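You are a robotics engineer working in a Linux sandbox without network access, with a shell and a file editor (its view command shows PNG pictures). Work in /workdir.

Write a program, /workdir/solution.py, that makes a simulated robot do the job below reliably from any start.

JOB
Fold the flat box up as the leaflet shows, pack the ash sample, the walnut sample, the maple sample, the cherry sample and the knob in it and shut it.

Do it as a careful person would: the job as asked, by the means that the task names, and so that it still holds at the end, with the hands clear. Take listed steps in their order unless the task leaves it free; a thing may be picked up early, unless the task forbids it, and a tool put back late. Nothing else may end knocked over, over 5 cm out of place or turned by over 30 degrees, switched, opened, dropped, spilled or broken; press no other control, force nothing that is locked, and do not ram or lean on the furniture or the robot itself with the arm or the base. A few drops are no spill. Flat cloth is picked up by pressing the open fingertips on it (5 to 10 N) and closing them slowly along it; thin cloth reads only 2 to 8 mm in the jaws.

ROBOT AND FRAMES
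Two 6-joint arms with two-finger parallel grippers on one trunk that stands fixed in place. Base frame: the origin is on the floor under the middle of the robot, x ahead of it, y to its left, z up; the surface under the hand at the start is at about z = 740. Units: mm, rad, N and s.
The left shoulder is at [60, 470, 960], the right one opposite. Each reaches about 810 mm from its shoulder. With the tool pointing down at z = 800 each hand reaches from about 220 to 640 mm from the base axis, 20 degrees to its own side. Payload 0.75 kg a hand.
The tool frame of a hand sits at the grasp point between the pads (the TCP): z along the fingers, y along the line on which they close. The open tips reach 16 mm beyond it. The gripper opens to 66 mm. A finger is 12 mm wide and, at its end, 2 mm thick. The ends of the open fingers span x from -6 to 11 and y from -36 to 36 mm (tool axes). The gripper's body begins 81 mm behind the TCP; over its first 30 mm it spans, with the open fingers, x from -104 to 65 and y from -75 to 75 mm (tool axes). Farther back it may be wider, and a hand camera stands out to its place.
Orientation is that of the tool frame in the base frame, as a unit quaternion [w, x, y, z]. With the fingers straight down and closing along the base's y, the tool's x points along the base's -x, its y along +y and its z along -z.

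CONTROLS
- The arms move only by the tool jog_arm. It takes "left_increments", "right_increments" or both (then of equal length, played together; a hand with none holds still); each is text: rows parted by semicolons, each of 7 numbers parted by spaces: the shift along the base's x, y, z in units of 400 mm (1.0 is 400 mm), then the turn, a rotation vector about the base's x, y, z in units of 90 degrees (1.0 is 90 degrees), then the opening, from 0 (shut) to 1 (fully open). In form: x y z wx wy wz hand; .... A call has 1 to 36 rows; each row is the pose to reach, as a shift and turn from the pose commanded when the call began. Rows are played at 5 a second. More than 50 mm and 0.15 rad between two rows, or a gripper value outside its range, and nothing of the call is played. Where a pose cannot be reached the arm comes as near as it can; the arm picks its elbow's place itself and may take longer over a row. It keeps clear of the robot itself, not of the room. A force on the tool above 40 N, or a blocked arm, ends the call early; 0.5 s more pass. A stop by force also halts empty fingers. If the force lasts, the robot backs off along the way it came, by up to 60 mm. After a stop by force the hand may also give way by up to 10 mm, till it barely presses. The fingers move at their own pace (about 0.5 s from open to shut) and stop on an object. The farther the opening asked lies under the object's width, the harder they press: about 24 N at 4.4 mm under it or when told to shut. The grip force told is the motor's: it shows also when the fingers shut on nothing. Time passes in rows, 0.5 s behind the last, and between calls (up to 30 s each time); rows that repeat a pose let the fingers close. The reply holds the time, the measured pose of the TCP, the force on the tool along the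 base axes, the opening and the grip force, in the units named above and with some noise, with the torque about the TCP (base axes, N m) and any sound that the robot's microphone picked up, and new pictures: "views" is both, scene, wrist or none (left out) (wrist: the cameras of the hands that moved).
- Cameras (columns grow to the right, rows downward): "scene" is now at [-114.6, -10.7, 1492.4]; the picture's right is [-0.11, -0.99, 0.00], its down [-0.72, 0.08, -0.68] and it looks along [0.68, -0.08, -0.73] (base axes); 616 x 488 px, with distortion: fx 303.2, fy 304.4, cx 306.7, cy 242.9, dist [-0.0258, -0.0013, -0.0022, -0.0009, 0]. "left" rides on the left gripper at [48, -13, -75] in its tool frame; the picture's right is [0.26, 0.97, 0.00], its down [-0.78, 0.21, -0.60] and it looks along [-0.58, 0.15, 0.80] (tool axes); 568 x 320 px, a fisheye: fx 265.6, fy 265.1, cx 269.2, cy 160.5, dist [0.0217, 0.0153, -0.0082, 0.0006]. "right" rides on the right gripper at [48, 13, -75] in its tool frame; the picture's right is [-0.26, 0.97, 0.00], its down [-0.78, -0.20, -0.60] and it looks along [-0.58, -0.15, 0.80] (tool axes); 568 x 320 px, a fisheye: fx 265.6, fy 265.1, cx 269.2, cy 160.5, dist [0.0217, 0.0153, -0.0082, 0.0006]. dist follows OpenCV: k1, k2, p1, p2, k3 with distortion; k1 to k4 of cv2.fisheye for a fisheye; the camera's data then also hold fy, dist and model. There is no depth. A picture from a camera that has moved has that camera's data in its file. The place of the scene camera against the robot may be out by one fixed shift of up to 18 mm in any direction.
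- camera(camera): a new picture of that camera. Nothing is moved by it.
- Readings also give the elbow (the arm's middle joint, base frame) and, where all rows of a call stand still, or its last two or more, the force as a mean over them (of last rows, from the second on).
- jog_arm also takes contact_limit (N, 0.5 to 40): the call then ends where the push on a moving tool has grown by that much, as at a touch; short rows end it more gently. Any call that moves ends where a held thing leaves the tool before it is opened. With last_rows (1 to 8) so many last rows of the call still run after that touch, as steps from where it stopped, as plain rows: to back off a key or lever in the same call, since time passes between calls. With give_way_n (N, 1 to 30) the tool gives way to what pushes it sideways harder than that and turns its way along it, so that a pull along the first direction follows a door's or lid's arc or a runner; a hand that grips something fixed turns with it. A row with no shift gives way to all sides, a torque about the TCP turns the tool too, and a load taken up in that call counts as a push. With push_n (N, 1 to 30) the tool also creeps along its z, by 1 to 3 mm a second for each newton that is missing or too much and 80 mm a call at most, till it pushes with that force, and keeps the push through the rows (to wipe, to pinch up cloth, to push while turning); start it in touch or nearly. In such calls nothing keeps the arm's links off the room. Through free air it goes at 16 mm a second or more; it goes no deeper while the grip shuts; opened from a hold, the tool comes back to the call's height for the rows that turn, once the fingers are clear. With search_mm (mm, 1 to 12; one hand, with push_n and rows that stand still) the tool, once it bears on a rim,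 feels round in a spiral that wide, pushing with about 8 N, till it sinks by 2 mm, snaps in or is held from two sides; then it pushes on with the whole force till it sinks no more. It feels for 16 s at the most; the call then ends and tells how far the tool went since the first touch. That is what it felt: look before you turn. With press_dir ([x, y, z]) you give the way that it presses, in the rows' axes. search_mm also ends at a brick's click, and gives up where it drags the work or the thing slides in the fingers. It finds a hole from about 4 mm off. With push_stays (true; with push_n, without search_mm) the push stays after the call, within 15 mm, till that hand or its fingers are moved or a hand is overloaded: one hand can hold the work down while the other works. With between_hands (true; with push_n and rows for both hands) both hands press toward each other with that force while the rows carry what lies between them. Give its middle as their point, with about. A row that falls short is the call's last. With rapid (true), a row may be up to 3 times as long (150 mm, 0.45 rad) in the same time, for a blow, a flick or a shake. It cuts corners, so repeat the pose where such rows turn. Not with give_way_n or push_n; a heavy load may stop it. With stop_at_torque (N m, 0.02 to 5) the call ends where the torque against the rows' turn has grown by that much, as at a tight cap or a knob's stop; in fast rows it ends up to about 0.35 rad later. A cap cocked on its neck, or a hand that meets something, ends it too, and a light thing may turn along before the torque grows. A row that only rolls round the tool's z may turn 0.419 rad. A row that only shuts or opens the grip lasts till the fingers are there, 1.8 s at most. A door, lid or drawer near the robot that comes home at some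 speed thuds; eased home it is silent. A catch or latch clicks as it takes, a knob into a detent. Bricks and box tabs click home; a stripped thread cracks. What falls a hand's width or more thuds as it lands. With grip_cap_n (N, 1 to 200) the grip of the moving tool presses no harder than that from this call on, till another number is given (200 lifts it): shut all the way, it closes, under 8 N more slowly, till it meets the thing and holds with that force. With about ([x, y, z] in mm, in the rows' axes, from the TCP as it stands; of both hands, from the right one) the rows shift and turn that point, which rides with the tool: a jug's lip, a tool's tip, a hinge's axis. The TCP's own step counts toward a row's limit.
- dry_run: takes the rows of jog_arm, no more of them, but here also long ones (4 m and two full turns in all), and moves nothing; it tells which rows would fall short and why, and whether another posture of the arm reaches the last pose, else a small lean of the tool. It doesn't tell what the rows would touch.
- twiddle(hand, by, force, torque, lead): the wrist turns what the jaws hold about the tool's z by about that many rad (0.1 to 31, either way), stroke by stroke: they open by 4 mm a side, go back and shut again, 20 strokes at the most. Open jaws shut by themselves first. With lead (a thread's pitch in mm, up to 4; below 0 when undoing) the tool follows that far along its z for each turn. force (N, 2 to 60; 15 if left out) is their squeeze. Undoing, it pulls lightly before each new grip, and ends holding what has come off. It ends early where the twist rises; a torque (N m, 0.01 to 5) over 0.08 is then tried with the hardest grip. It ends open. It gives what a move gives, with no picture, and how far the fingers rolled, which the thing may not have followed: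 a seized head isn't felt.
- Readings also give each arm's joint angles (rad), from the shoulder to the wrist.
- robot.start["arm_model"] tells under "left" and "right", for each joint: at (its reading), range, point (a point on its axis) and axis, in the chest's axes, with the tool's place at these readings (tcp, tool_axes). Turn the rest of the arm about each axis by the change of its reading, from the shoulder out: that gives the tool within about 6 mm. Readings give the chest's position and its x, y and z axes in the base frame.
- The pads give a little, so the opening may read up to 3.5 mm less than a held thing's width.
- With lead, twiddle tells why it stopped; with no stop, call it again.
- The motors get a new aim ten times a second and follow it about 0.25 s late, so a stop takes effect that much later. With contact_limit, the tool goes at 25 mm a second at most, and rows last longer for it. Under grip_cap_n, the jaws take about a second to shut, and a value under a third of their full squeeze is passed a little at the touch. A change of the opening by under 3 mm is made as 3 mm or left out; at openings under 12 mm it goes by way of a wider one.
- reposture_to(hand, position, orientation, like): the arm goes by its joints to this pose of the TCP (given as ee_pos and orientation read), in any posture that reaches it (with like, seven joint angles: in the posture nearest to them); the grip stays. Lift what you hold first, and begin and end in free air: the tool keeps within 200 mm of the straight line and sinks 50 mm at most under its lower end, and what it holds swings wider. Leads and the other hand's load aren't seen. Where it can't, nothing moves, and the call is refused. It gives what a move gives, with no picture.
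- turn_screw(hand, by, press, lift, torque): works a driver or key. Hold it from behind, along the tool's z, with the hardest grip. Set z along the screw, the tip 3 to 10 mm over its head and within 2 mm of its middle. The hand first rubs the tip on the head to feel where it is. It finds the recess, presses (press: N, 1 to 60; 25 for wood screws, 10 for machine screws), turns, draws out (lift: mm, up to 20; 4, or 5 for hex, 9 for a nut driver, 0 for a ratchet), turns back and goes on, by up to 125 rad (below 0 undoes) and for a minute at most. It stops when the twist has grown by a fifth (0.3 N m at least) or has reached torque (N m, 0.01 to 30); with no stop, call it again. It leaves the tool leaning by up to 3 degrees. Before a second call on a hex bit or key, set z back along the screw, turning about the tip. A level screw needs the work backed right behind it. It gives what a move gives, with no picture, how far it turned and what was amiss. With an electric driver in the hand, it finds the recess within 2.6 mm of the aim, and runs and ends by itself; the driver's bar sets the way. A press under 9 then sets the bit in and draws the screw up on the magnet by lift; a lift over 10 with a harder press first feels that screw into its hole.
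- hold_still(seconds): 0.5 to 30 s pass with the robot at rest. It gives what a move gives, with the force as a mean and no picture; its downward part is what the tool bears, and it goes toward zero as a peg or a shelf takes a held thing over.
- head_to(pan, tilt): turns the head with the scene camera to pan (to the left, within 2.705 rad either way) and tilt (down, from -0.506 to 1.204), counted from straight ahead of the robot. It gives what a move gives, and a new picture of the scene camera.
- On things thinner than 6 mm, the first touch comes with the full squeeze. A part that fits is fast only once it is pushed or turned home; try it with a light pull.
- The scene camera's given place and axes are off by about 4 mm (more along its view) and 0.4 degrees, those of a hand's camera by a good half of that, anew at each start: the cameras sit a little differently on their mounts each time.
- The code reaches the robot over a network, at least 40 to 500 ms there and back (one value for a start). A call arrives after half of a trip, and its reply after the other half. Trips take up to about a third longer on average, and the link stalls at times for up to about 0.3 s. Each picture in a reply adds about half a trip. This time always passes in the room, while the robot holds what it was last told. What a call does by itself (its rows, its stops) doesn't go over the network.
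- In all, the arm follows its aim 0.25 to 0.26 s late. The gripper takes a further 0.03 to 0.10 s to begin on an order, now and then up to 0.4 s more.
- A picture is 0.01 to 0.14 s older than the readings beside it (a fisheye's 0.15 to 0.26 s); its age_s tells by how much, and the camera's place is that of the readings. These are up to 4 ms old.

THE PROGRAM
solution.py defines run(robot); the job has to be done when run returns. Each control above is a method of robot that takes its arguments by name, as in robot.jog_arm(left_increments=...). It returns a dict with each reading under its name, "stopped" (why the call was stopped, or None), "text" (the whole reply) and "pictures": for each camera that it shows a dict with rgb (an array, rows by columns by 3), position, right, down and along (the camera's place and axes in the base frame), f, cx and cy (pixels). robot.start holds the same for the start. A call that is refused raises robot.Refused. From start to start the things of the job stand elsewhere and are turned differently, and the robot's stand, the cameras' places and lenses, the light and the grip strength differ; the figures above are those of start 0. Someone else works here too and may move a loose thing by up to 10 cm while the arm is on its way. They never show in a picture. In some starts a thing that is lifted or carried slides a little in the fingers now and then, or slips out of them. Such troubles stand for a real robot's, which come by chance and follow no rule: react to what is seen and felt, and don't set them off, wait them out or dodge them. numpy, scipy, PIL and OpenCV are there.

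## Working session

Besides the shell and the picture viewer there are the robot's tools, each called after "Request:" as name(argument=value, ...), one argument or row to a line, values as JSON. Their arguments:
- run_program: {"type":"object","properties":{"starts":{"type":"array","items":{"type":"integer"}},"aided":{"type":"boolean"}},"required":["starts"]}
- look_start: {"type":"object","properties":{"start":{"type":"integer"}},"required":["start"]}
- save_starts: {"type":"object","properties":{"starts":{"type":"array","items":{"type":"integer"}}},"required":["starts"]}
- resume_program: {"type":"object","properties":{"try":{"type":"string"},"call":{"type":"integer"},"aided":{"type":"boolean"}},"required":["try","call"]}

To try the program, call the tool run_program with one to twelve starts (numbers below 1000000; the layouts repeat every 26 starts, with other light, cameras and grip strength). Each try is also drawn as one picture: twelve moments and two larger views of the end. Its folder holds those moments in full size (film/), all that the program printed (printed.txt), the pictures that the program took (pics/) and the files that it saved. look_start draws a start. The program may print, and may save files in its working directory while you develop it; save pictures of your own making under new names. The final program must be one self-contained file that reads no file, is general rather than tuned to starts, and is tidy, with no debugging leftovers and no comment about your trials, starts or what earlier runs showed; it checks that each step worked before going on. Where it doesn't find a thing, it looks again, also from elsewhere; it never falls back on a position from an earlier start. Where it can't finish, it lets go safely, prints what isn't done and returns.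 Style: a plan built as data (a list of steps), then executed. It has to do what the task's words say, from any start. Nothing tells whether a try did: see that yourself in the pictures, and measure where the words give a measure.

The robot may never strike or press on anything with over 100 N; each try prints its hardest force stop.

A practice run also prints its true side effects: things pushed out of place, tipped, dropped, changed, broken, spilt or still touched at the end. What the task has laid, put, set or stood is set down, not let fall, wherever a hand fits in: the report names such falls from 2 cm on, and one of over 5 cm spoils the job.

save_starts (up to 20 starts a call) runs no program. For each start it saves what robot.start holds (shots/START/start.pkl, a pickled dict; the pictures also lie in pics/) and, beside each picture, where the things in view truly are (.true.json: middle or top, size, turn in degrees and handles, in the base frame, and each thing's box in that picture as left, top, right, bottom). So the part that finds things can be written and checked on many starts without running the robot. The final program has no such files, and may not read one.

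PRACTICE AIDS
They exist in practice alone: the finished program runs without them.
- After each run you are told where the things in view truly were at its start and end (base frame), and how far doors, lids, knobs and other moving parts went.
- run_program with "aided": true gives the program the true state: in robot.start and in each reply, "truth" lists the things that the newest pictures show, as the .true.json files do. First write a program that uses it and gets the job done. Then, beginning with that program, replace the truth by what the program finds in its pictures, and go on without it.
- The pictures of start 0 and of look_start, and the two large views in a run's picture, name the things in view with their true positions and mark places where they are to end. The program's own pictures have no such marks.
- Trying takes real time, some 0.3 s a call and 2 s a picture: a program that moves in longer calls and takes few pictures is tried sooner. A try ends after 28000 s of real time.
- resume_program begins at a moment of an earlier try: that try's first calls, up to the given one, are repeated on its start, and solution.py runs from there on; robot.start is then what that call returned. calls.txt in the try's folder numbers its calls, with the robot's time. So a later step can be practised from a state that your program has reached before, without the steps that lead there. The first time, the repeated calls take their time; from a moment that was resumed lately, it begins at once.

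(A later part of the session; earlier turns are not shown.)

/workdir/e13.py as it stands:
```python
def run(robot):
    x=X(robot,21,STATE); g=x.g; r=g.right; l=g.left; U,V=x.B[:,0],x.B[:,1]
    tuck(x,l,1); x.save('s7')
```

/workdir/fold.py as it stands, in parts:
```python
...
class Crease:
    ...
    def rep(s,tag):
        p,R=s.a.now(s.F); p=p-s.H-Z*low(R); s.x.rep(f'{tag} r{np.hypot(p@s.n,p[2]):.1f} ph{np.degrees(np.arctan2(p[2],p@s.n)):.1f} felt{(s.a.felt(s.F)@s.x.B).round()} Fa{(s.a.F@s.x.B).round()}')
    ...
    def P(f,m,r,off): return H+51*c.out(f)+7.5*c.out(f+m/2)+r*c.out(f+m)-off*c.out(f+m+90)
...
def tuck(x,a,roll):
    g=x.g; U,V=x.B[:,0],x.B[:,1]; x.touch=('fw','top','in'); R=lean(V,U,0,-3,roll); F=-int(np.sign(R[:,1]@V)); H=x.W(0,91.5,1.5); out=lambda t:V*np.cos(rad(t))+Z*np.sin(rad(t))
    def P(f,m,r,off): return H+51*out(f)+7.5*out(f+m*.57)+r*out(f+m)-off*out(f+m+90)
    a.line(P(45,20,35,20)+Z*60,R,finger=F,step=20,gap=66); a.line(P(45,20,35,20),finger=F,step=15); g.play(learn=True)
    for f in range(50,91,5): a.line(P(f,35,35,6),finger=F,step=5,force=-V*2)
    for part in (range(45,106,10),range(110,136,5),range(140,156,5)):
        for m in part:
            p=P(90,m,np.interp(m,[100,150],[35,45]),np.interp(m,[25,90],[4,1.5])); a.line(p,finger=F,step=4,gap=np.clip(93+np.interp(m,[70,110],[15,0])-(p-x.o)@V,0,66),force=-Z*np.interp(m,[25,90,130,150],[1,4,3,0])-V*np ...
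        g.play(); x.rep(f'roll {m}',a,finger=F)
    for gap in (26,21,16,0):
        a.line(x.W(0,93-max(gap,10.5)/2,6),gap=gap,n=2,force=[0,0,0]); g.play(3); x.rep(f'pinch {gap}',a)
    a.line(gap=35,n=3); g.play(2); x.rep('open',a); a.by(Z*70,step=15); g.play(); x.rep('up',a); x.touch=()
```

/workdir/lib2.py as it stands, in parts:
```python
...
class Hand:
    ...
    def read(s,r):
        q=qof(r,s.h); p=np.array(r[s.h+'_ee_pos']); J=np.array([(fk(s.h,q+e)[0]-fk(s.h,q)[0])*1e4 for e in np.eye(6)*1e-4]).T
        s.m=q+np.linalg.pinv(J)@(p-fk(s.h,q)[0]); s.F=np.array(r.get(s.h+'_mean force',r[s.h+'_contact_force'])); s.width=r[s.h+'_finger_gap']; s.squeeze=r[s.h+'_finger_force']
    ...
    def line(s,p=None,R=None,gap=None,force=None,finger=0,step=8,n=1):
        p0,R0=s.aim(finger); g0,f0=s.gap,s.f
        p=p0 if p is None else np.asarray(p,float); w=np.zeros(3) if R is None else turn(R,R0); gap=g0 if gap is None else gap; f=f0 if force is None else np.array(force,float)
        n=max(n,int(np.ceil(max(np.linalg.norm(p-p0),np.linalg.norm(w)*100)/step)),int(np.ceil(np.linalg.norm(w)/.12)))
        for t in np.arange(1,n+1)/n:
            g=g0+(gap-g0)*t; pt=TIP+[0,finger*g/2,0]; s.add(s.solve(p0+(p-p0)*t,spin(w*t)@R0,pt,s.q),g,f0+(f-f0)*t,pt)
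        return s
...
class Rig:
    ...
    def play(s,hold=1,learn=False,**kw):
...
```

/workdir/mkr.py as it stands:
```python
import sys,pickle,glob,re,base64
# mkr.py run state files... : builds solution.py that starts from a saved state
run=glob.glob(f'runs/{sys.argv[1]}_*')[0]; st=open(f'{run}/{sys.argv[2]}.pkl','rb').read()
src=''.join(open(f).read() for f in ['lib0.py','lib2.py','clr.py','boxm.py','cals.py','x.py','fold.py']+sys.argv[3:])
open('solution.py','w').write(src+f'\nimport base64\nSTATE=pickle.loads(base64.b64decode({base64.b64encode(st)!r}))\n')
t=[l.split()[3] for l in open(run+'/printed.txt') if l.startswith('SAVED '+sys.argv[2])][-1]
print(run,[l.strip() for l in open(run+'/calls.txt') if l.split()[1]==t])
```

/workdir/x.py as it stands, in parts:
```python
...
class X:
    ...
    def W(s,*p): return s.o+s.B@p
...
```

Request:
resume_program(
  try="runs/030_start21",
  call=215,
  aided=true,
)

```text
start 21: the program ran to its end; ended at 517 s after 15 calls; force stops 0; side effects: sample box is still touched; picture: runs/033_start21/film.png
truly, at the start (base frame, mm): flat box middle [431.0, -215.0, 741.0], turned -179.0 degrees; ash sample middle [331.0, 35.0, 749.0], turned -56.0 degrees; flat box inside top [432.0, -216.0, 743.0], turned -179.0 degrees; walnut sample middle [426.0, 51.0, 749.0], turned -94.0 degrees; maple sample middle [598.0, 55.0, 749.0], turned -74.0 degrees; cherry sample middle [415.0, 126.0, 749.0], turned -91.0 degrees; knob middle [515.0, 127.0, 754.0], turned -86.0 degrees; flat box right front ear middle [313.0, -98.0, 741.0], turned to -0.0 degrees (shut 90.0, open 0.0); flat box front wall middle [430.0, -97.0, 741.0], turned to -0.0 degrees (shut 90.0, open 0.0); flat box wall top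 middle [430.0, -68.0, 741.0], turned to -0.0 degrees (shut 90.0, open 0.0); flat box right side middle [314.0, -216.0, 741.0], turned to 0.0 degrees (shut 90.0, open 0.0); flat box inner wall middle [429.0, -40.0, 741.0], turned to -0.0 degrees (shut 90.0, open 0.0); flat box left front ear middle [547.0, -96.0, 741.0], turned to -0.0 degrees (shut 90.0, open 0.0); flat box right back ear middle [316.0, -333.0, 741.0], turned to 0.0 degrees (shut 90.0, open 0.0); flat box left side middle [549.0, -213.0, 741.0], turned to 0.0 degrees (shut 90.0, open 0.0); flat box back wall middle [433.0, -332.0, 741.0], turned to -0.0 degrees (shut 90.0, open 0.0)
truly, at the end (base frame, mm): flat box middle [413.0, 35.0, 741.0], turned 179.0 degrees; ash sample middle [472.0, 310.0, 749.0], turned -180.0 degrees; flat box inside top [413.0, 34.0, 743.0], turned 179.0 degrees; walnut sample middle [541.0, 305.0, 749.0], turned 179.0 degrees; maple sample middle [607.0, 306.0, 749.0], turned 179.0 degrees; cherry sample middle [333.0, 308.0, 749.0], turned 179.0 degrees; knob middle [404.0, 305.0, 754.0], turned -139.0 degrees; flat box inner wall middle [415.0, 133.0, 797.0], turned to 51.3 degrees (shut 90.0, open 0.0); flat box wall top middle [415.0, 158.0, 785.0], turned to 56.8 degrees (shut 90.0, open 0.0); flat box back wall middle [411.0, -82.0, 742.0], turned to 0.0 degrees (shut 90.0, open 0.0); flat box left back ear middle [474.0, -53.0, 767.0], turned to 90.9 degrees (shut 90.0, open 0.0); flat box front wall middle [415.0, 143.0, 762.0], turned to 51.6 degrees (shut 90.0, open 0.0); flat box right back ear middle [349.0, -50.0, 767.0], turned to 92.7 degrees (shut 90.0, open 0.0); flat box left front ear middle [476.0, 123.0, 767.0], turned to 89.1 degrees (shut 90.0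, open 0.0); flat box right front ear middle [352.0, 125.0, 767.0], turned to 89.0 degrees (shut 90.0, open 0.0); flat box left side middle [504.0, 34.0, 767.0], turned to 90.3 degrees (shut 90.0, open 0.0)
truly, parts that move: flat box right front ear turns from 90 (shut) to 0 (open) degrees: -0 at the start, -0 to 92.3 on the way, 89 at the end; flat box front wall turns from 90 (shut) to 0 (open) degrees: -0 at the start, -0 to 90.1 on the way, 51.6 at the end; flat box wall top turns from 90 (shut) to 0 (open) degrees: -0 at the start, -0 to 97.3 on the way, 56.8 at the end; flat box right side turns from 90 (shut) to 0 (open) degrees: 0 at the start, 0 to 87.7 on the way, 87.7 at the end; flat box inner wall turns from 90 (shut) to 0 (open) degrees: -0 at the start, -0 to 95.6 on the way, 51.3 at the end; flat box left front ear turns from 90 (shut) to 0 (open) degrees: -0 at the start, -0 to 93.6 on the way, 89.1 at the end; flat box right back ear turns from 90 (shut) to 0 (open) degrees: 0 at the start, 0 to 92.7 on the way, 92.7 at the end; flat box left side turns from 90 (shut) to 0 (open) degrees: 0 at the start, 0 to 90.3 on the way, 90.3 at the end
roll 105 l[-3.3 48.  46. ] F[-4.  3.  4.] g46.0/0.1 box [413, 36, 741] 179  in=37 top=70 fw=89 Ffe=94 Nfe=92 Fbe=91 Nbe=93 Fs=88
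roll 135 l[-2.2 53.9 24.5] F[-1.  0.  5.] g38.0/1.3 box [413, 36, 741] 179  top=97 Fs=90
STOPPED stopped in row 7 (left hand): the held thing left the tool; the comman
STOPPED stopped in row 5 (left hand): the held thing left the tool; the comman
roll 155 l[ 0.7 62.2 14.5] F[ 1. -1.  3.] g29.2/2.6 box [413, 36, 741] 179  in=55 Ffe=90 Nfe=90
STOPPED stopped in row 4 (left hand): the held thing left the tool; the comman
pinch 26 l[ 1.8 78.7 11.1] F[-1.  0.  5.] g25.4/3.2 box [413, 36, 741] 179  in=61
pinch 21 l[ 2.  79.1 11. ] F[ 2. -3. -1.] g23.6/15.2 box [413, 35, 741] 179  in=65 top=95
pinch 16 l[ 2.  81.  11.1] F[ 4. -4. -2.] g19.6/17.8 box [413, 35, 741] 179  in=82 top=84
pinch 0 l[ 2.  82.7 11.2] F[ 4. -5. -3.] g15.6/19.9 box [413, 35, 741] 179  in=96 top=75
open l[ 0.2 85.5 11.2] F[ 2. -3. -2.] g35.8/1.2 box [413, 35, 741] 179  in=88
up l[ 4.9 87.8 79.4] F[-0. -0. -3.] g35.6/0.0 box [413, 35, 741] 179  in=51 top=57 fw=52
SAVED s7 t 517.1
```

```bash
cd /workdir && sed -i 's/for gap in (26,21,16,0):/for gap in (24,0,0,0,0):/' fold.py && python3 mkr.py 030 s6 e13.py
```

```text
runs/030_start21 ['215 482.9 s jog_arm']
```

Request:
resume_program(
  try="runs/030_start21",
  call=215,
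  aided=true,
)

```text
start 21: the program ran to its end; ended at 518 s after 16 calls; force stops 0; side effects: sample box is still touched; picture: runs/034_start21/film.png
truly, at the start (base frame, mm): flat box middle [431.0, -215.0, 741.0], turned -179.0 degrees; ash sample middle [331.0, 35.0, 749.0], turned -56.0 degrees; flat box inside top [432.0, -216.0, 743.0], turned -179.0 degrees; walnut sample middle [426.0, 51.0, 749.0], turned -94.0 degrees; maple sample middle [598.0, 55.0, 749.0], turned -74.0 degrees; cherry sample middle [415.0, 126.0, 749.0], turned -91.0 degrees; knob middle [515.0, 127.0, 754.0], turned -86.0 degrees; flat box right front ear middle [313.0, -98.0, 741.0], turned to -0.0 degrees (shut 90.0, open 0.0); flat box front wall middle [430.0, -97.0, 741.0], turned to -0.0 degrees (shut 90.0, open 0.0); flat box wall top middle [430.0, -68.0, 741.0], turned to -0.0 degrees (shut 90.0, open 0.0); flat box right side middle [314.0, -216.0, 741.0], turned to 0.0 degrees (shut 90.0, open 0.0); flat box inner wall middle [429.0, -40.0, 741.0], turned to -0.0 degrees (shut 90.0, open 0.0); flat box left front ear middle [547.0, -96.0, 741.0], turned to -0.0 degrees (shut 90.0, open 0.0); flat box right back ear middle [316.0, -333.0, 741.0], turned to 0.0 degrees (shut 90.0, open 0.0); flat box left side middle [549.0, -213.0, 741.0], turned to 0.0 degrees (shut 90.0, open 0.0); flat box back wall middle [433.0, -332.0, 741.0], turned to -0.0 degrees (shut 90.0, open 0.0)
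truly, at the end (base frame, mm): flat box middle [413.0, 35.0, 741.0], turned 179.0 degrees; ash sample middle [472.0, 310.0, 749.0], turned -180.0 degrees; flat box inside top [413.0, 33.0, 743.0], turned 179.0 degrees; walnut sample middle [541.0, 305.0, 749.0], turned 179.0 degrees; maple sample middle [607.0, 306.0, 749.0], turned 179.0 degrees; cherry sample middle [333.0, 308.0, 749.0], turned 179.0 degrees; knob middle [404.0, 305.0, 754.0], turned -139.0 degrees; flat box inner wall middle [415.0, 133.0, 798.0], turned to 49.0 degrees (shut 90.0, open 0.0); flat box wall top middle [415.0, 157.0, 785.0], turned to 56.2 degrees (shut 90.0, open 0.0); flat box back wall middle [411.0, -82.0, 741.0], turned to 0.0 degrees (shut 90.0, open 0.0); flat box left back ear middle [474.0, -54.0, 767.0], turned to 90.9 degrees (shut 90.0, open 0.0); flat box front wall middle [415.0, 143.0, 762.0], turned to 51.6 degrees (shut 90.0, open 0.0); flat box right back ear middle [349.0, -51.0, 767.0], turned to 92.7 degrees (shut 90.0, open 0.0); flat box left front ear middle [476.0, 123.0, 767.0], turned to 89.1 degrees (shut 90.0, open 0.0); flat box right front ear middle [352.0, 125.0, 767.0], turned to 89.1 degrees (shut 90.0, open 0.0); flat box left side middle [504.0, 34.0, 767.0], turned to 90.3 degrees (shut 90.0, open 0.0)
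truly, parts that move: flat box right front ear turns from 90 (shut) to 0 (open) degrees: -0 at the start, -0 to 92.3 on the way, 89.1 at the end; flat box front wall turns from 90 (shut) to 0 (open) degrees: -0 at the start, -0 to 90.2 on the way, 51.6 at the end; flat box wall top turns from 90 (shut) to 0 (open) degrees: -0 at the start, -0 to 97.3 on the way, 56.2 at the end; flat box right side turns from 90 (shut) to 0 (open) degrees: 0 at the start, 0 to 87.7 on the way, 87.7 at the end; flat box inner wall turns from 90 (shut) to 0 (open) degrees: -0 at the start, -0 to 87.1 on the way, 49 at the end; flat box left front ear turns from 90 (shut) to 0 (open) degrees: -0 at the start, -0 to 93.6 on the way, 89.1 at the end; flat box right back ear turns from 90 (shut) to 0 (open) degrees: 0 at the start, 0 to 92.7 on the way, 92.7 at the end; flat box left side turns from 90 (shut) to 0 (open) degrees: 0 at the start, 0 to 90.3 on the way, 90.3 at the end
roll 105 l[-3.3 48.  46. ] F[-4.  3.  4.] g46.0/0.1 box [413, 36, 741] 179  in=37 top=70 fw=89 Ffe=94 Nfe=92 Fbe=91 Nbe=93 Fs=88
roll 135 l[-2.2 53.8 24.6] F[-1. -0.  5.] g38.0/1.3 box [413, 36, 741] 179  top=97 Fs=90
STOPPED stopped in row 6 (left hand): the held thing left the tool; the comman
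STOPPED stopped in row 6 (left hand): the held thing left the tool; the comman
roll 155 l[ 0.9 62.1 14.9] F[-0. -1.  2.] g29.2/2.4 box [413, 36, 741] 179  in=55 Ffe=91 Nfe=90
STOPPED stopped in row 4 (left hand): the held thing left the tool; the comman
pinch 24 l[ 1.4 79.5 13.3] F[-1.  1. 10.] g21.8/22.8 box [413, 35, 741] 179  in=69 top=92
pinch 0 l[ 1.5 80.8 13.3] F[ 4. -4. -1.] g19.6/23.7 box [413, 35, 741] 179  in=79 top=86
pinch 0 l[ 1.2 81.6 13.2] F[ 3. -4. -1.] g18.0/28.8 box [413, 35, 741] 179  in=84 top=82
pinch 0 l[ 1.2 81.8 13.2] F[ 3. -3. -0.] g17.6/27.0 box [413, 35, 741] 179  
pinch 0 l[ 1.2 81.9 13.2] F[ 2. -3.  0.] g17.4/26.5 box [413, 35, 741] 179  in=87 top=80
open l[ 2.  82.2 13.1] F[ 3. -4. -1.] g35.2/0.3 box [413, 35, 741] 179  in=77
up l[ 3.9 86.5 79.4] F[-0. -1. -1.] g35.0/0.0 box [413, 35, 741] 179  in=49 top=56 fw=52 Ffe=89
SAVED s7 t 517.4
```

```bash
cd /workdir && python3 - <<'E'
s=open('fold.py').read()
i=s.index("    for part in (range(45,106,10)"); j=s.index("    a.line(gap=35,n=3); g.play(2); x.rep('open',a)")
s=s[:i]+'''    for part in (range(45,106,10),range(110,136,5),range(140,151,5)):
        for m in part:
            p=P(90,m,np.interp(m,[100,150],[35,45]),np.interp(m,[25,90],[4,1.5])); a.line(p,finger=F,step=4,gap=np.interp(m,[45,90],[66,50]),force=-Z*np.interp(m,[25,90],[1,4])-V*np.interp(m,[25,90],[3,0]))
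        g.play(); x.rep(f'roll {m}',a,finger=F)
    a.line(x.W(0,58,3),finger=F,step=3,force=-4*Z); g.play(2); x.rep('down',a,finger=F)
    for gap in (28,0,0,0):
        a.line(x.W(0,93-max(gap,10.5)/2,4),gap=gap,n=2,force=[0,0,0]); g.play(3); x.rep(f'pinch {gap}',a)
'''+s[j:]
open('fold.py','w').write(s)
E
python3 mkr.py 030 s6 e13.py
```

```text
runs/030_start21 ['215 482.9 s jog_arm']
```

Request:
resume_program(
  try="runs/030_start21",
  call=215,
  aided=true,
)

```text
start 21: the program ran to its end; ended at 514 s after 13 calls; force stops 0; side effects: sample box is still touched; picture: runs/035_start21/film.png
truly, at the start (base frame, mm): flat box middle [431.0, -215.0, 741.0], turned -179.0 degrees; ash sample middle [331.0, 35.0, 749.0], turned -56.0 degrees; flat box inside top [432.0, -216.0, 743.0], turned -179.0 degrees; walnut sample middle [426.0, 51.0, 749.0], turned -94.0 degrees; maple sample middle [598.0, 55.0, 749.0], turned -74.0 degrees; cherry sample middle [415.0, 126.0, 749.0], turned -91.0 degrees; knob middle [515.0, 127.0, 754.0], turned -86.0 degrees; flat box right front ear middle [313.0, -98.0, 741.0], turned to -0.0 degrees (shut 90.0, open 0.0); flat box front wall middle [430.0, -97.0, 741.0], turned to -0.0 degrees (shut 90.0, open 0.0); flat box wall top middle [430.0, -68.0, 741.0], turned to -0.0 degrees (shut 90.0, open 0.0); flat box right side middle [314.0, -216.0, 741.0], turned to 0.0 degrees (shut 90.0, open 0.0); flat box inner wall middle [429.0, -40.0, 741.0], turned to -0.0 degrees (shut 90.0, open 0.0); flat box left front ear middle [547.0, -96.0, 741.0], turned to -0.0 degrees (shut 90.0, open 0.0); flat box right back ear middle [316.0, -333.0, 741.0], turned to 0.0 degrees (shut 90.0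, open 0.0); flat box left side middle [549.0, -213.0, 741.0], turned to 0.0 degrees (shut 90.0, open 0.0); flat box back wall middle [433.0, -332.0, 741.0], turned to -0.0 degrees (shut 90.0, open 0.0)
truly, at the end (base frame, mm): flat box middle [413.0, 36.0, 741.0], turned 179.0 degrees; ash sample middle [472.0, 310.0, 749.0], turned -180.0 degrees; flat box inside top [413.0, 34.0, 743.0], turned 179.0 degrees; walnut sample middle [541.0, 305.0, 749.0], turned 179.0 degrees; maple sample middle [607.0, 306.0, 749.0], turned 179.0 degrees; cherry sample middle [333.0, 308.0, 749.0], turned 179.0 degrees; knob middle [404.0, 305.0, 754.0], turned -139.0 degrees; flat box wall top middle [414.0, 124.0, 794.0], turned to 69.5 degrees (shut 90.0, open 0.0); flat box inner wall middle [414.0, 120.0, 770.0], turned to 108.7 degrees (shut 90.0, open 0.0); flat box front wall middle [414.0, 128.0, 767.0], turned to 89.8 degrees (shut 90.0, open 0.0); flat box back wall middle [411.0, -81.0, 741.0], turned to 0.0 degrees (shut 90.0, open 0.0); flat box left back ear middle [474.0, -53.0, 767.0], turned to 90.9 degrees (shut 90.0, open 0.0); flat box right back ear middle [349.0, -50.0, 767.0], turned to 92.7 degrees (shut 90.0, open 0.0); flat box left front ear middle [476.0, 123.0, 767.0], turned to 89.6 degrees (shut 90.0, open 0.0); flat box right front ear middle [352.0, 125.0, 767.0], turned to 89.6 degrees (shut 90.0, open 0.0); flat box left side middle [504.0, 35.0, 767.0], turned to 90.4 degrees (shut 90.0, open 0.0)
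truly, parts that move: flat box right front ear turns from 90 (shut) to 0 (open) degrees: -0 at the start, -0 to 92.3 on the way, 89.6 at the end; flat box front wall turns from 90 (shut) to 0 (open) degrees: -0 at the start, -0 to 90.6 on the way, 89.8 at the end; flat box wall top turns from 90 (shut) to 0 (open) degrees: -0 at the start, -0 to 98 on the way, 69.5 at the end; flat box right side turns from 90 (shut) to 0 (open) degrees: 0 at the start, 0 to 87.7 on the way, 87.7 at the end; flat box inner wall turns from 90 (shut) to 0 (open) degrees: -0 at the start, -0 to 109.2 on the way, 108.7 at the end; flat box left front ear turns from 90 (shut) to 0 (open) degrees: -0 at the start, -0 to 93.6 on the way, 89.6 at the end; flat box right back ear turns from 90 (shut) to 0 (open) degrees: 0 at the start, 0 to 92.7 on the way, 92.7 at the end; flat box left side turns from 90 (shut) to 0 (open) degrees: 0 at the start, 0 to 90.4 on the way, 90.4 at the end
roll 105 l[-2.4 48.3 46.2] F[-1.  2.  4.] g49.2/0.1 box [413, 36, 741] 179  top=70 in=36 fw=90 Ffe=94 Nfe=92 Fbe=91 Nbe=93 Fs=88
roll 135 l[-2.1 52.4 24.2] F[ 1. -2.  4.] g49.2/0.8 box [413, 36, 741] 179  top=97 Fs=90
roll 150 l[-2.7 58.6 13.3] F[ 2. -2.  5.] g49.4/1.0 box [413, 36, 741] 179  in=50
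down l[-3.  57.   3.1] F[-5.  4.  8.] g49.0/0.1 box [413, 36, 741] 179  in=52 Ffe=91
pinch 28 l[-3.3 76.8  2.5] F[-3.  3.  1.] g29.2/8.6 box [413, 36, 741] 179  in=59 Ffe=90 Nfe=90
pinch 0 l[-2.8 86.8  3.3] F[ 3. -4. -1.] g8.4/31.4 box [413, 36, 741] 179  in=109 top=71
pinch 0 l[-2.8 86.8  3.3] F[ 3. -4. -0.] g8.4/31.6 box [413, 36, 741] 179  
pinch 0 l[-2.8 86.8  3.3] F[ 3. -4. -1.] g8.4/31.1 box [413, 36, 741] 179  
open l[-1.8 88.3  3.1] F[ 3. -3. -1.] g35.2/0.1 box [413, 36, 741] 179  
up l[-1.1 89.  70.5] F[ 0. -0. -1.] g35.2/0.1 box [413, 36, 741] 179  
SAVED s7 t 513.7
```

```bash
cd /workdir && ls && cat lib0.py && cat lib2.py
```

```text
boxm.py
calib.pkl
cals.py
clr.py
dev.py
dry.py
e1.py
e10.py
e11.py
e12.py
e13.py
e2.py
e3.py
e4.py
e5.py
e6.py
e7.py
e8.py
e9.py
errm.py
errm2.py
fine.py
fold.py
fr.py
kin.py
lib0.py
lib1.py
lib2.py
mk.sh
mkcal.py
mkr.py
mont.py
off.py
outl.py
ov.py
parts.py
pics
rc.py
runs
shots
solution.py
start0
stf.py
top.py
x.py
import numpy as np, cv2, pickle, json
from scipy.spatial.transform import Rotation as Rot
np.set_printoptions(precision=1,suppress=True,linewidth=200)
def unit(v): v=np.asarray(v,float); return v/np.linalg.norm(v)
def q2R(q): return Rot.from_quat([q[1],q[2],q[3],q[0]]).as_matrix()
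def frame(z,y):
    z=unit(z); y=np.asarray(y,float); y=unit(y-z*(y@z)); return np.column_stack([np.cross(y,z),y,z])
def rays(pic,px):
    K=np.array([[pic['f'],0,pic['cx']],[0,pic['fy'],pic['cy']],[0,0,1.]]); px=np.asarray(px,float).reshape(-1,1,2)
    d=np.asarray(pic['dist'],float)
    n=(cv2.fisheye.undistortPoints(px,K,d) if pic['model']=='fisheye' else cv2.undistortPoints(px,K,d)).reshape(-1,2)
    return n[:,:1]*pic['right']+n[:,1:]*pic['down']+pic['along']
def on_plane(pic,px,z):
    r=rays(pic,px); p=np.asarray(pic['position']); return p+r*((z-p[2])/r[:,2:])
def project(pic,P):
    P=np.asarray(P,float).reshape(-1,3)-pic['position']
    x,y,z=P@pic['right'],P@pic['down'],P@pic['along']; d=pic['dist']
    if pic['model']=='fisheye':
        r=np.hypot(x,y)+1e-9; t=np.arctan2(r,z); t2=t*t
        s=t*(1+t2*(d[0]+t2*(d[1]+t2*(d[2]+t2*d[3]))))/r; a,b=x*s,y*s
    else:
        x,y=x/z,y/z; r2=x*x+y*y; k=1+r2*(d[0]+r2*(d[1]+r2*d[4]))
        a=x*k+2*d[2]*x*y+d[3]*(r2+2*x*x); b=y*k+d[2]*(r2+2*y*y)+2*d[3]*x*y
    return np.column_stack([a*pic['f']+pic['cx'],b*pic['fy']+pic['cy']])
class Bot:
    def __init__(s,robot):
        s.r=robot; s.last=robot.start
        s.cmd={h:[np.array(robot.start[h+'_ee_pos'],float),q2R(robot.start[h+'_orientation']),robot.start[h+'_finger_gap']/66] for h in('left','right')}
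    def pos(s,h): return np.array(s.last[h+'_ee_pos'],float)
    def R(s,h): return q2R(s.last[h+'_orientation'])
    def go(s,left=None,right=None,step=40,turn=0.13,hold=0,**kw):
        tg={h:t for h,t in(('left',left),('right',right)) if t is not None}
        n=1
        for h,t in tg.items():
            p0,R0,g0=s.cmd[h]
            t=[p0 if t[0] is None else np.asarray(t[0],float),R0 if t[1] is None else t[1],g0 if t[2] is None else t[2]]; tg[h]=t
            n=max(n,int(np.ceil(np.linalg.norm(t[0]-p0)/step)),int(np.ceil(Rot.from_matrix(t[1]@R0.T).magnitude()/turn)))
        paths={}
        for h,t in tg.items():
            p0,R0,g0=s.cmd[h]; w=Rot.from_matrix(t[1]@R0.T).as_rotvec()
            paths[h]=[(p0+(t[0]-p0)*k/n,Rot.from_rotvec(w*k/n).as_matrix()@R0,t[2]) for k in list(range(1,n+1))+[n]*hold]
        return s.play(paths,**kw)
    def play(s,paths,**kw):
        n=len(next(iter(paths.values())))
        for i in range(0,n,36):
            a=dict(kw)
            if i+36<n: a.pop('views',None)
            for h,pa in paths.items():
                p0,R0,_=s.cmd[h]
                a[h+'_increments']='; '.join(' '.join('%.5f'%v for v in [*((p-p0)/400),*(Rot.from_matrix(R@R0.T).as_rotvec()/(np.pi/2)),g]) for p,R,g in pa[i:i+36])
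                s.cmd[h]=list(pa[i:i+36][-1])
            s.last=s.r.jog_arm(**a)
            if s.last['stopped']:
                print('STOPPED',s.last['stopped']); break
        return s.last
    def show(s,tag=''):
        for h in('left','right'):
            e=Rot.from_matrix(s.R(h)@s.cmd[h][1].T).as_rotvec()*57.3
            print(tag,h,'t',s.last['time'],'cmd',s.cmd[h][0],'err',s.pos(h)-s.cmd[h][0],'rot',e,'F',s.last[h+'_contact_force'],'gap',s.last[h+'_finger_gap'],'q',s.last[h+'_joint angles'])
SIDE={'left':1,'right':-1}
LO=np.array([-3.054,-1.815,0.035,-3.054,-1.832,-3.054]); HI=np.array([3.054,1.221,3.106,3.054,2.199,3.054])
def Rz(a): c,s=np.cos(a),np.sin(a); return np.array([[c,-s,0],[s,c,0],[0,0,1.]])
def Ry(a): c,s=np.cos(a),np.sin(a); return np.array([[c,0,s],[0,1.,0],[-s,0,c]])
def Rx(a): c,s=np.cos(a),np.sin(a); return np.array([[1.,0,0],[0,c,-s],[0,s,c]])
def fk(h,q):
    s=-SIDE[h]; R=Rz(s*q[0])@Ry(q[1]); p=np.array([60,470*SIDE[h],960.])+R@[59.5,0,300]
    R=R@Ry(q[2]); p=p+R@[0,0,300]; R=R@Rz(s*q[3])@Ry(q[4])@Rz(s*q[5])
    return p+R@[0,0,199.8],R
def ik(h,p,R,flip=False):
    s=-SIDE[h]; w=p-199.8*R[:,2]-[60,470*SIDE[h],960.]
    a=np.arctan2(w[1],w[0]); r=np.hypot(w[0],w[1]); d=np.hypot(r,w[2]); L=np.hypot(59.5,300); o=np.arctan2(59.5,300)
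    c=(d*d-L*L-300**2)/(2*L*300)
    if abs(c)>1: return None
    e=np.arccos(c); q1=np.arctan2(r,w[2])-np.arctan2(300*np.sin(e),L+300*c)-o; q2=e+o
    M=(Rz(a)@Ry(q1+q2)).T@R; k=-1 if flip else 1
    q4=k*np.arccos(np.clip(M[2,2],-1,1)); q3=np.arctan2(k*M[1,2],k*M[0,2]); q5=np.arctan2(k*M[2,1],-k*M[2,0])
    return np.array([s*a,q1,q2,s*q3,q4,s*q5])
def qof(r,h): return np.delete(np.array(r[h+'_joint angles']),2)
def tool(az,tilt,roll=0):
    """fingers lean by tilt (deg) from straight down, pointing toward azimuth az; roll 0: closing line level, camera on the low side"""
    return Rz(np.radians(az))@Ry(np.pi-np.radians(tilt))@Rz(np.radians(roll))
def tr(r,names=None):
    out={}
    for t in r.get('truth',[]):
        n=t['name'].replace('flat box ','')
        if 'now' in t: out[n]=t['now']
        elif n=='flat box': out['box']=(t['centre'],t['yaw'],t['tilt'])
    return out
def settle(b,tol=1.0,n=4,gain=1.0,**tg):
    for i in range(n):
        a={}
        for h,(p,R) in tg.items():
            e=np.asarray(p,float)-b.pos(h); w=Rot.from_matrix(R@b.R(h).T).as_rotvec()
            if np.linalg.norm(e)>tol: a[h]=(b.cmd[h][0]+gain*e,Rot.from_rotvec(gain*w).as_matrix()@b.cmd[h][1],None)
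        if not a: break
        b.go(hold=1,**a)
CAM={'left':(np.array([48,-13,-75.]),unit([-.58,.15,.8])),'right':(np.array([48,13,-75.]),unit([-.58,-.15,.8]))}
BODY=np.array([[x,y,z] for x,y,z in [(0,36,16),(0,-36,16),(-25,75,-75),(-25,-75,-75),(25,75,-75),(25,-75,-75),(65,0,-85),(-104,25,-110),(-104,-25,-110)]],float)
def jmove(b,hold=2,grip={},**kw):
    tg={h:kw.pop(h) for h in SIDE if h in kw}
    n=2
    q0={}
    for h,q in tg.items():
        c=[ik(h,*b.cmd[h][:2],flip=f) for f in (False,True)]; m=qof(b.last,h)
        q0[h]=min(c,key=lambda a:np.abs(a-m).max()) if c[0] is not None else m
    while True:
        paths={h:[(*fk(h,q0[h]+(q-q0[h])*k/n),grip.get(h,b.cmd[h][2])) for k in range(n+1)] for h,q in tg.items()}
        if all(np.linalg.norm(a[0]-c[0])<42 and Rot.from_matrix(a[1]@c[1].T).magnitude()<.14 for pa in paths.values() for a,c in zip(pa,pa[1:])) and all(np.abs(q-q0[h]).max()/n<.2 for h,q in tg.items()): break
        n+=1
    return b.play({h:pa[1:]+[pa[-1]]*hold for h,pa in paths.items()},**kw)
def R2q(R): x,y,z,w=Rot.from_matrix(R).as_quat(); return [float(w),float(x),float(y),float(z)]
def repost(b,h,q):
    p,R=fk(h,q); b.last=b.r.reposture_to(hand=h,position=[float(v) for v in p],orientation=R2q(R),like=[float(v) for v in np.insert(q,2,0)]); b.cmd[h][:2]=p,R
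    if b.last['stopped']: print('STOPPED',b.last['stopped'])
BAND=np.array([5.5,11,7.5,3,2,4.5])/1000; KP=np.array([65,265,227,15,72,10.])
TIP=np.array([2.5,0,16.]); Z=np.array([0,0,1.]); rad=np.radians
def turn(R1,R0): return Rot.from_matrix(R1@R0.T).as_rotvec()
def spin(w): return Rot.from_rotvec(w).as_matrix()
class Hand:
    def __init__(s,h,start,cal):
        s.h=h; s.dq,s.t,s.w=[np.array(c,float) for c in cal]; s.W=spin(s.w)
        s.q=qof(start,h); s.cmd=(np.array(start[h+'_ee_pos'],float),q2R(start[h+'_orientation'])); s.gap=start[h+'_finger_gap']
        s.bias=np.array([0,-17,-9,0,-3,0])/1000; s.f=np.zeros(3); s.d=np.zeros(6); s.rows=[]; s.load=np.zeros(6); s.read(start)
    def read(s,r):
        q=qof(r,s.h); p=np.array(r[s.h+'_ee_pos']); J=np.array([(fk(s.h,q+e)[0]-fk(s.h,q)[0])*1e4 for e in np.eye(6)*1e-4]).T
        s.m=q+np.linalg.pinv(J)@(p-fk(s.h,q)[0]); s.F=np.array(r.get(s.h+'_mean force',r[s.h+'_contact_force'])); s.width=r[s.h+'_finger_gap']; s.squeeze=r[s.h+'_finger_force']
    def pose(s,q,pt=TIP):
        p,R=fk(s.h,q+s.dq); R=s.W@R; return p+s.t+R@pt,R
    def aim(s,finger=0): return s.pose(s.q,TIP+[0,finger*s.gap/2,0])
    def now(s,finger=0): return s.pose(s.m,TIP+[0,finger*s.width/2,0])
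    def felt(s,finger=0):
        pt=TIP+[0,finger*s.gap/2,0]; p=s.pose(s.q,pt)[0]; J=np.array([(s.pose(s.q+e,pt)[0]-p)*1e4 for e in np.eye(6)*1e-4])
        return s.f+np.linalg.solve(J.T@(J/KP[:,None])/1000,p-s.pose(s.m,pt)[0])
    def solve(s,p,R,pt=TIP,near=None):
        c=[ik(s.h,np.asarray(p,float)-R@pt-s.t,s.W.T@R,f) for f in (False,True)]
        if c[0] is None: raise ValueError(f'{s.h} cannot reach {p}')
        q=(c[0] if near is None else min(c,key=lambda a:np.abs(a-near).sum()))-s.dq
        if (q<LO).any() or (q>HI).any(): raise ValueError(f'{s.h} joint limit {p} {q}')
        return q
    def add(s,q,gap,f,pt=TIP):
        s.d=np.clip(s.d+(q-s.q)/.002,-1,1); s.q,s.gap,s.f=q,gap,f; p=s.pose(q,pt)[0]
        s.load=np.array([(s.pose(q+e,pt)[0]-p)*10 for e in np.eye(6)*1e-4])@f/KP if f.any() else np.zeros(6)
        s.rows.append((*fk(s.h,q+s.bias+BAND*s.d+s.load),gap,q))
    def line(s,p=None,R=None,gap=None,force=None,finger=0,step=8,n=1):
        p0,R0=s.aim(finger); g0,f0=s.gap,s.f
        p=p0 if p is None else np.asarray(p,float); w=np.zeros(3) if R is None else turn(R,R0); gap=g0 if gap is None else gap; f=f0 if force is None else np.array(force,float)
        n=max(n,int(np.ceil(max(np.linalg.norm(p-p0),np.linalg.norm(w)*100)/step)),int(np.ceil(np.linalg.norm(w)/.12)))
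        for t in np.arange(1,n+1)/n:
            g=g0+(gap-g0)*t; pt=TIP+[0,finger*g/2,0]; s.add(s.solve(p0+(p-p0)*t,spin(w*t)@R0,pt,s.q),g,f0+(f-f0)*t,pt)
        return s
    def by(s,d,finger=0,**kw): return s.line(s.aim(finger)[0]+d,finger=finger,**kw)
    def swing(s,p,R,gap=None,finger=0):
        gap=s.gap if gap is None else gap; q0=s.q; q=s.solve(p,R,TIP+[0,finger*gap/2,0]); n=1
        while True:
            P=[fk(s.h,q0+(q-q0)*k/n) for k in range(n+1)]
            if np.abs(q-q0).max()/n<.2 and all(np.linalg.norm(a[0]-c[0])<40 and np.linalg.norm(turn(a[1],c[1]))<.125 for a,c in zip(P,P[1:])): break
            n+=1
        for k in range(1,n+1): s.add(q0+(q-q0)*k/n,gap,np.zeros(3))
        return s
class Rig:
    def __init__(s,robot,cal):
        s.r=robot; s.last=robot.start; s.hands={h:Hand(h,robot.start,cal[h]) for h in SIDE}; s.left,s.right=s.hands['left'],s.hands['right']; s.calls=0
    def play(s,hold=1,learn=False,**kw):
        H=[a for a in s.hands.values() if a.rows]; n=max(len(a.rows) for a in H); moved=list(H)
        at=lambda a,k:a.rows[min(k,len(a.rows)-1)] if a.rows else (*a.cmd,a.gap,a.q)
        c=min(clearance(s.left,s.right,at(s.left,k)[3],at(s.right,k)[3],at(s.left,k)[2],at(s.right,k)[2]) for k in {*range(0,n,2),n-1})
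        if c<12: print('   !! clearance',round(c))
        if c<2: raise RuntimeError('clearance')
        todo=[{a.h:at(a,k)[:3] for a in s.hands.values()} for k in range(n+hold)]
        for a in H: a.rows=[]
        while todo:
            rows=[]; prev={a.h:(*a.cmd,0) for a in s.hands.values()}
            for r in todo:
                m=int(max(max(np.linalg.norm(r[h][0]-prev[h][0])/48,np.linalg.norm(turn(r[h][1],prev[h][1]))/.145) for h in r))+1
                rows+=[{h:(prev[h][0]+(r[h][0]-prev[h][0])*j/m,spin(turn(r[h][1],prev[h][1])*j/m)@prev[h][1],r[h][2]) for h in r} for j in range(1,m+1)]; prev=r
            part,todo=rows[:36],rows[36:]; k=dict(kw)
            if todo: k.pop('views',None)
            for a in H:
                p0,R0=a.cmd; a.cmd=part[-1][a.h][:2]
                k[a.h+'_increments']='; '.join(' '.join('%.5f'%v for v in [*((p-p0)/400),*(turn(R,R0)/(np.pi/2)),np.clip(g/66,0,1)]) for p,R,g in (r[a.h] for r in part))
            s.last=s.r.jog_arm(**k)
            for a in s.hands.values(): a.read(s.last)
            for l in s.last['text'].split('\n'):
                if any(w in l for w in('sound','hear','short','click','reach')): print('   >>',l)
            why=s.last['stopped']
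            if why:
                print('STOPPED',why[:70]); H=list(s.hands.values())
                for a in H: a.cmd=fk(a.h,a.m+(np.minimum(a.bias+BAND,0)*[0,1,1,0,0,0] if a.f[2]>-8 else 0))
                if 'held thing' not in why: raise RuntimeError(why)
                todo=[part[max(0,min(len(part),int(why.split('row ')[1].split()[0]))-2)]]*2+part[int(why.split('row ')[1].split()[0])-1:]+todo
        H=moved
        if learn:
            for a in H: a.bias+=(a.q-a.m)*[.8,.8,.8,.4,.6,.4]
        return s.last
    def home(s):
        for h,a in s.hands.items():
            q=ik(h,np.array([330,330.*SIDE[h],1050]),tool(0,0)); p,R=fk(h,q)
            s.last=s.r.reposture_to(hand=h,position=[float(v) for v in p],orientation=R2q(R),like=[float(v) for v in np.insert(q,2,0)])
            a.cmd=(p,R); a.q=q-a.bias
        for a in s.hands.values(): a.read(s.last)
```

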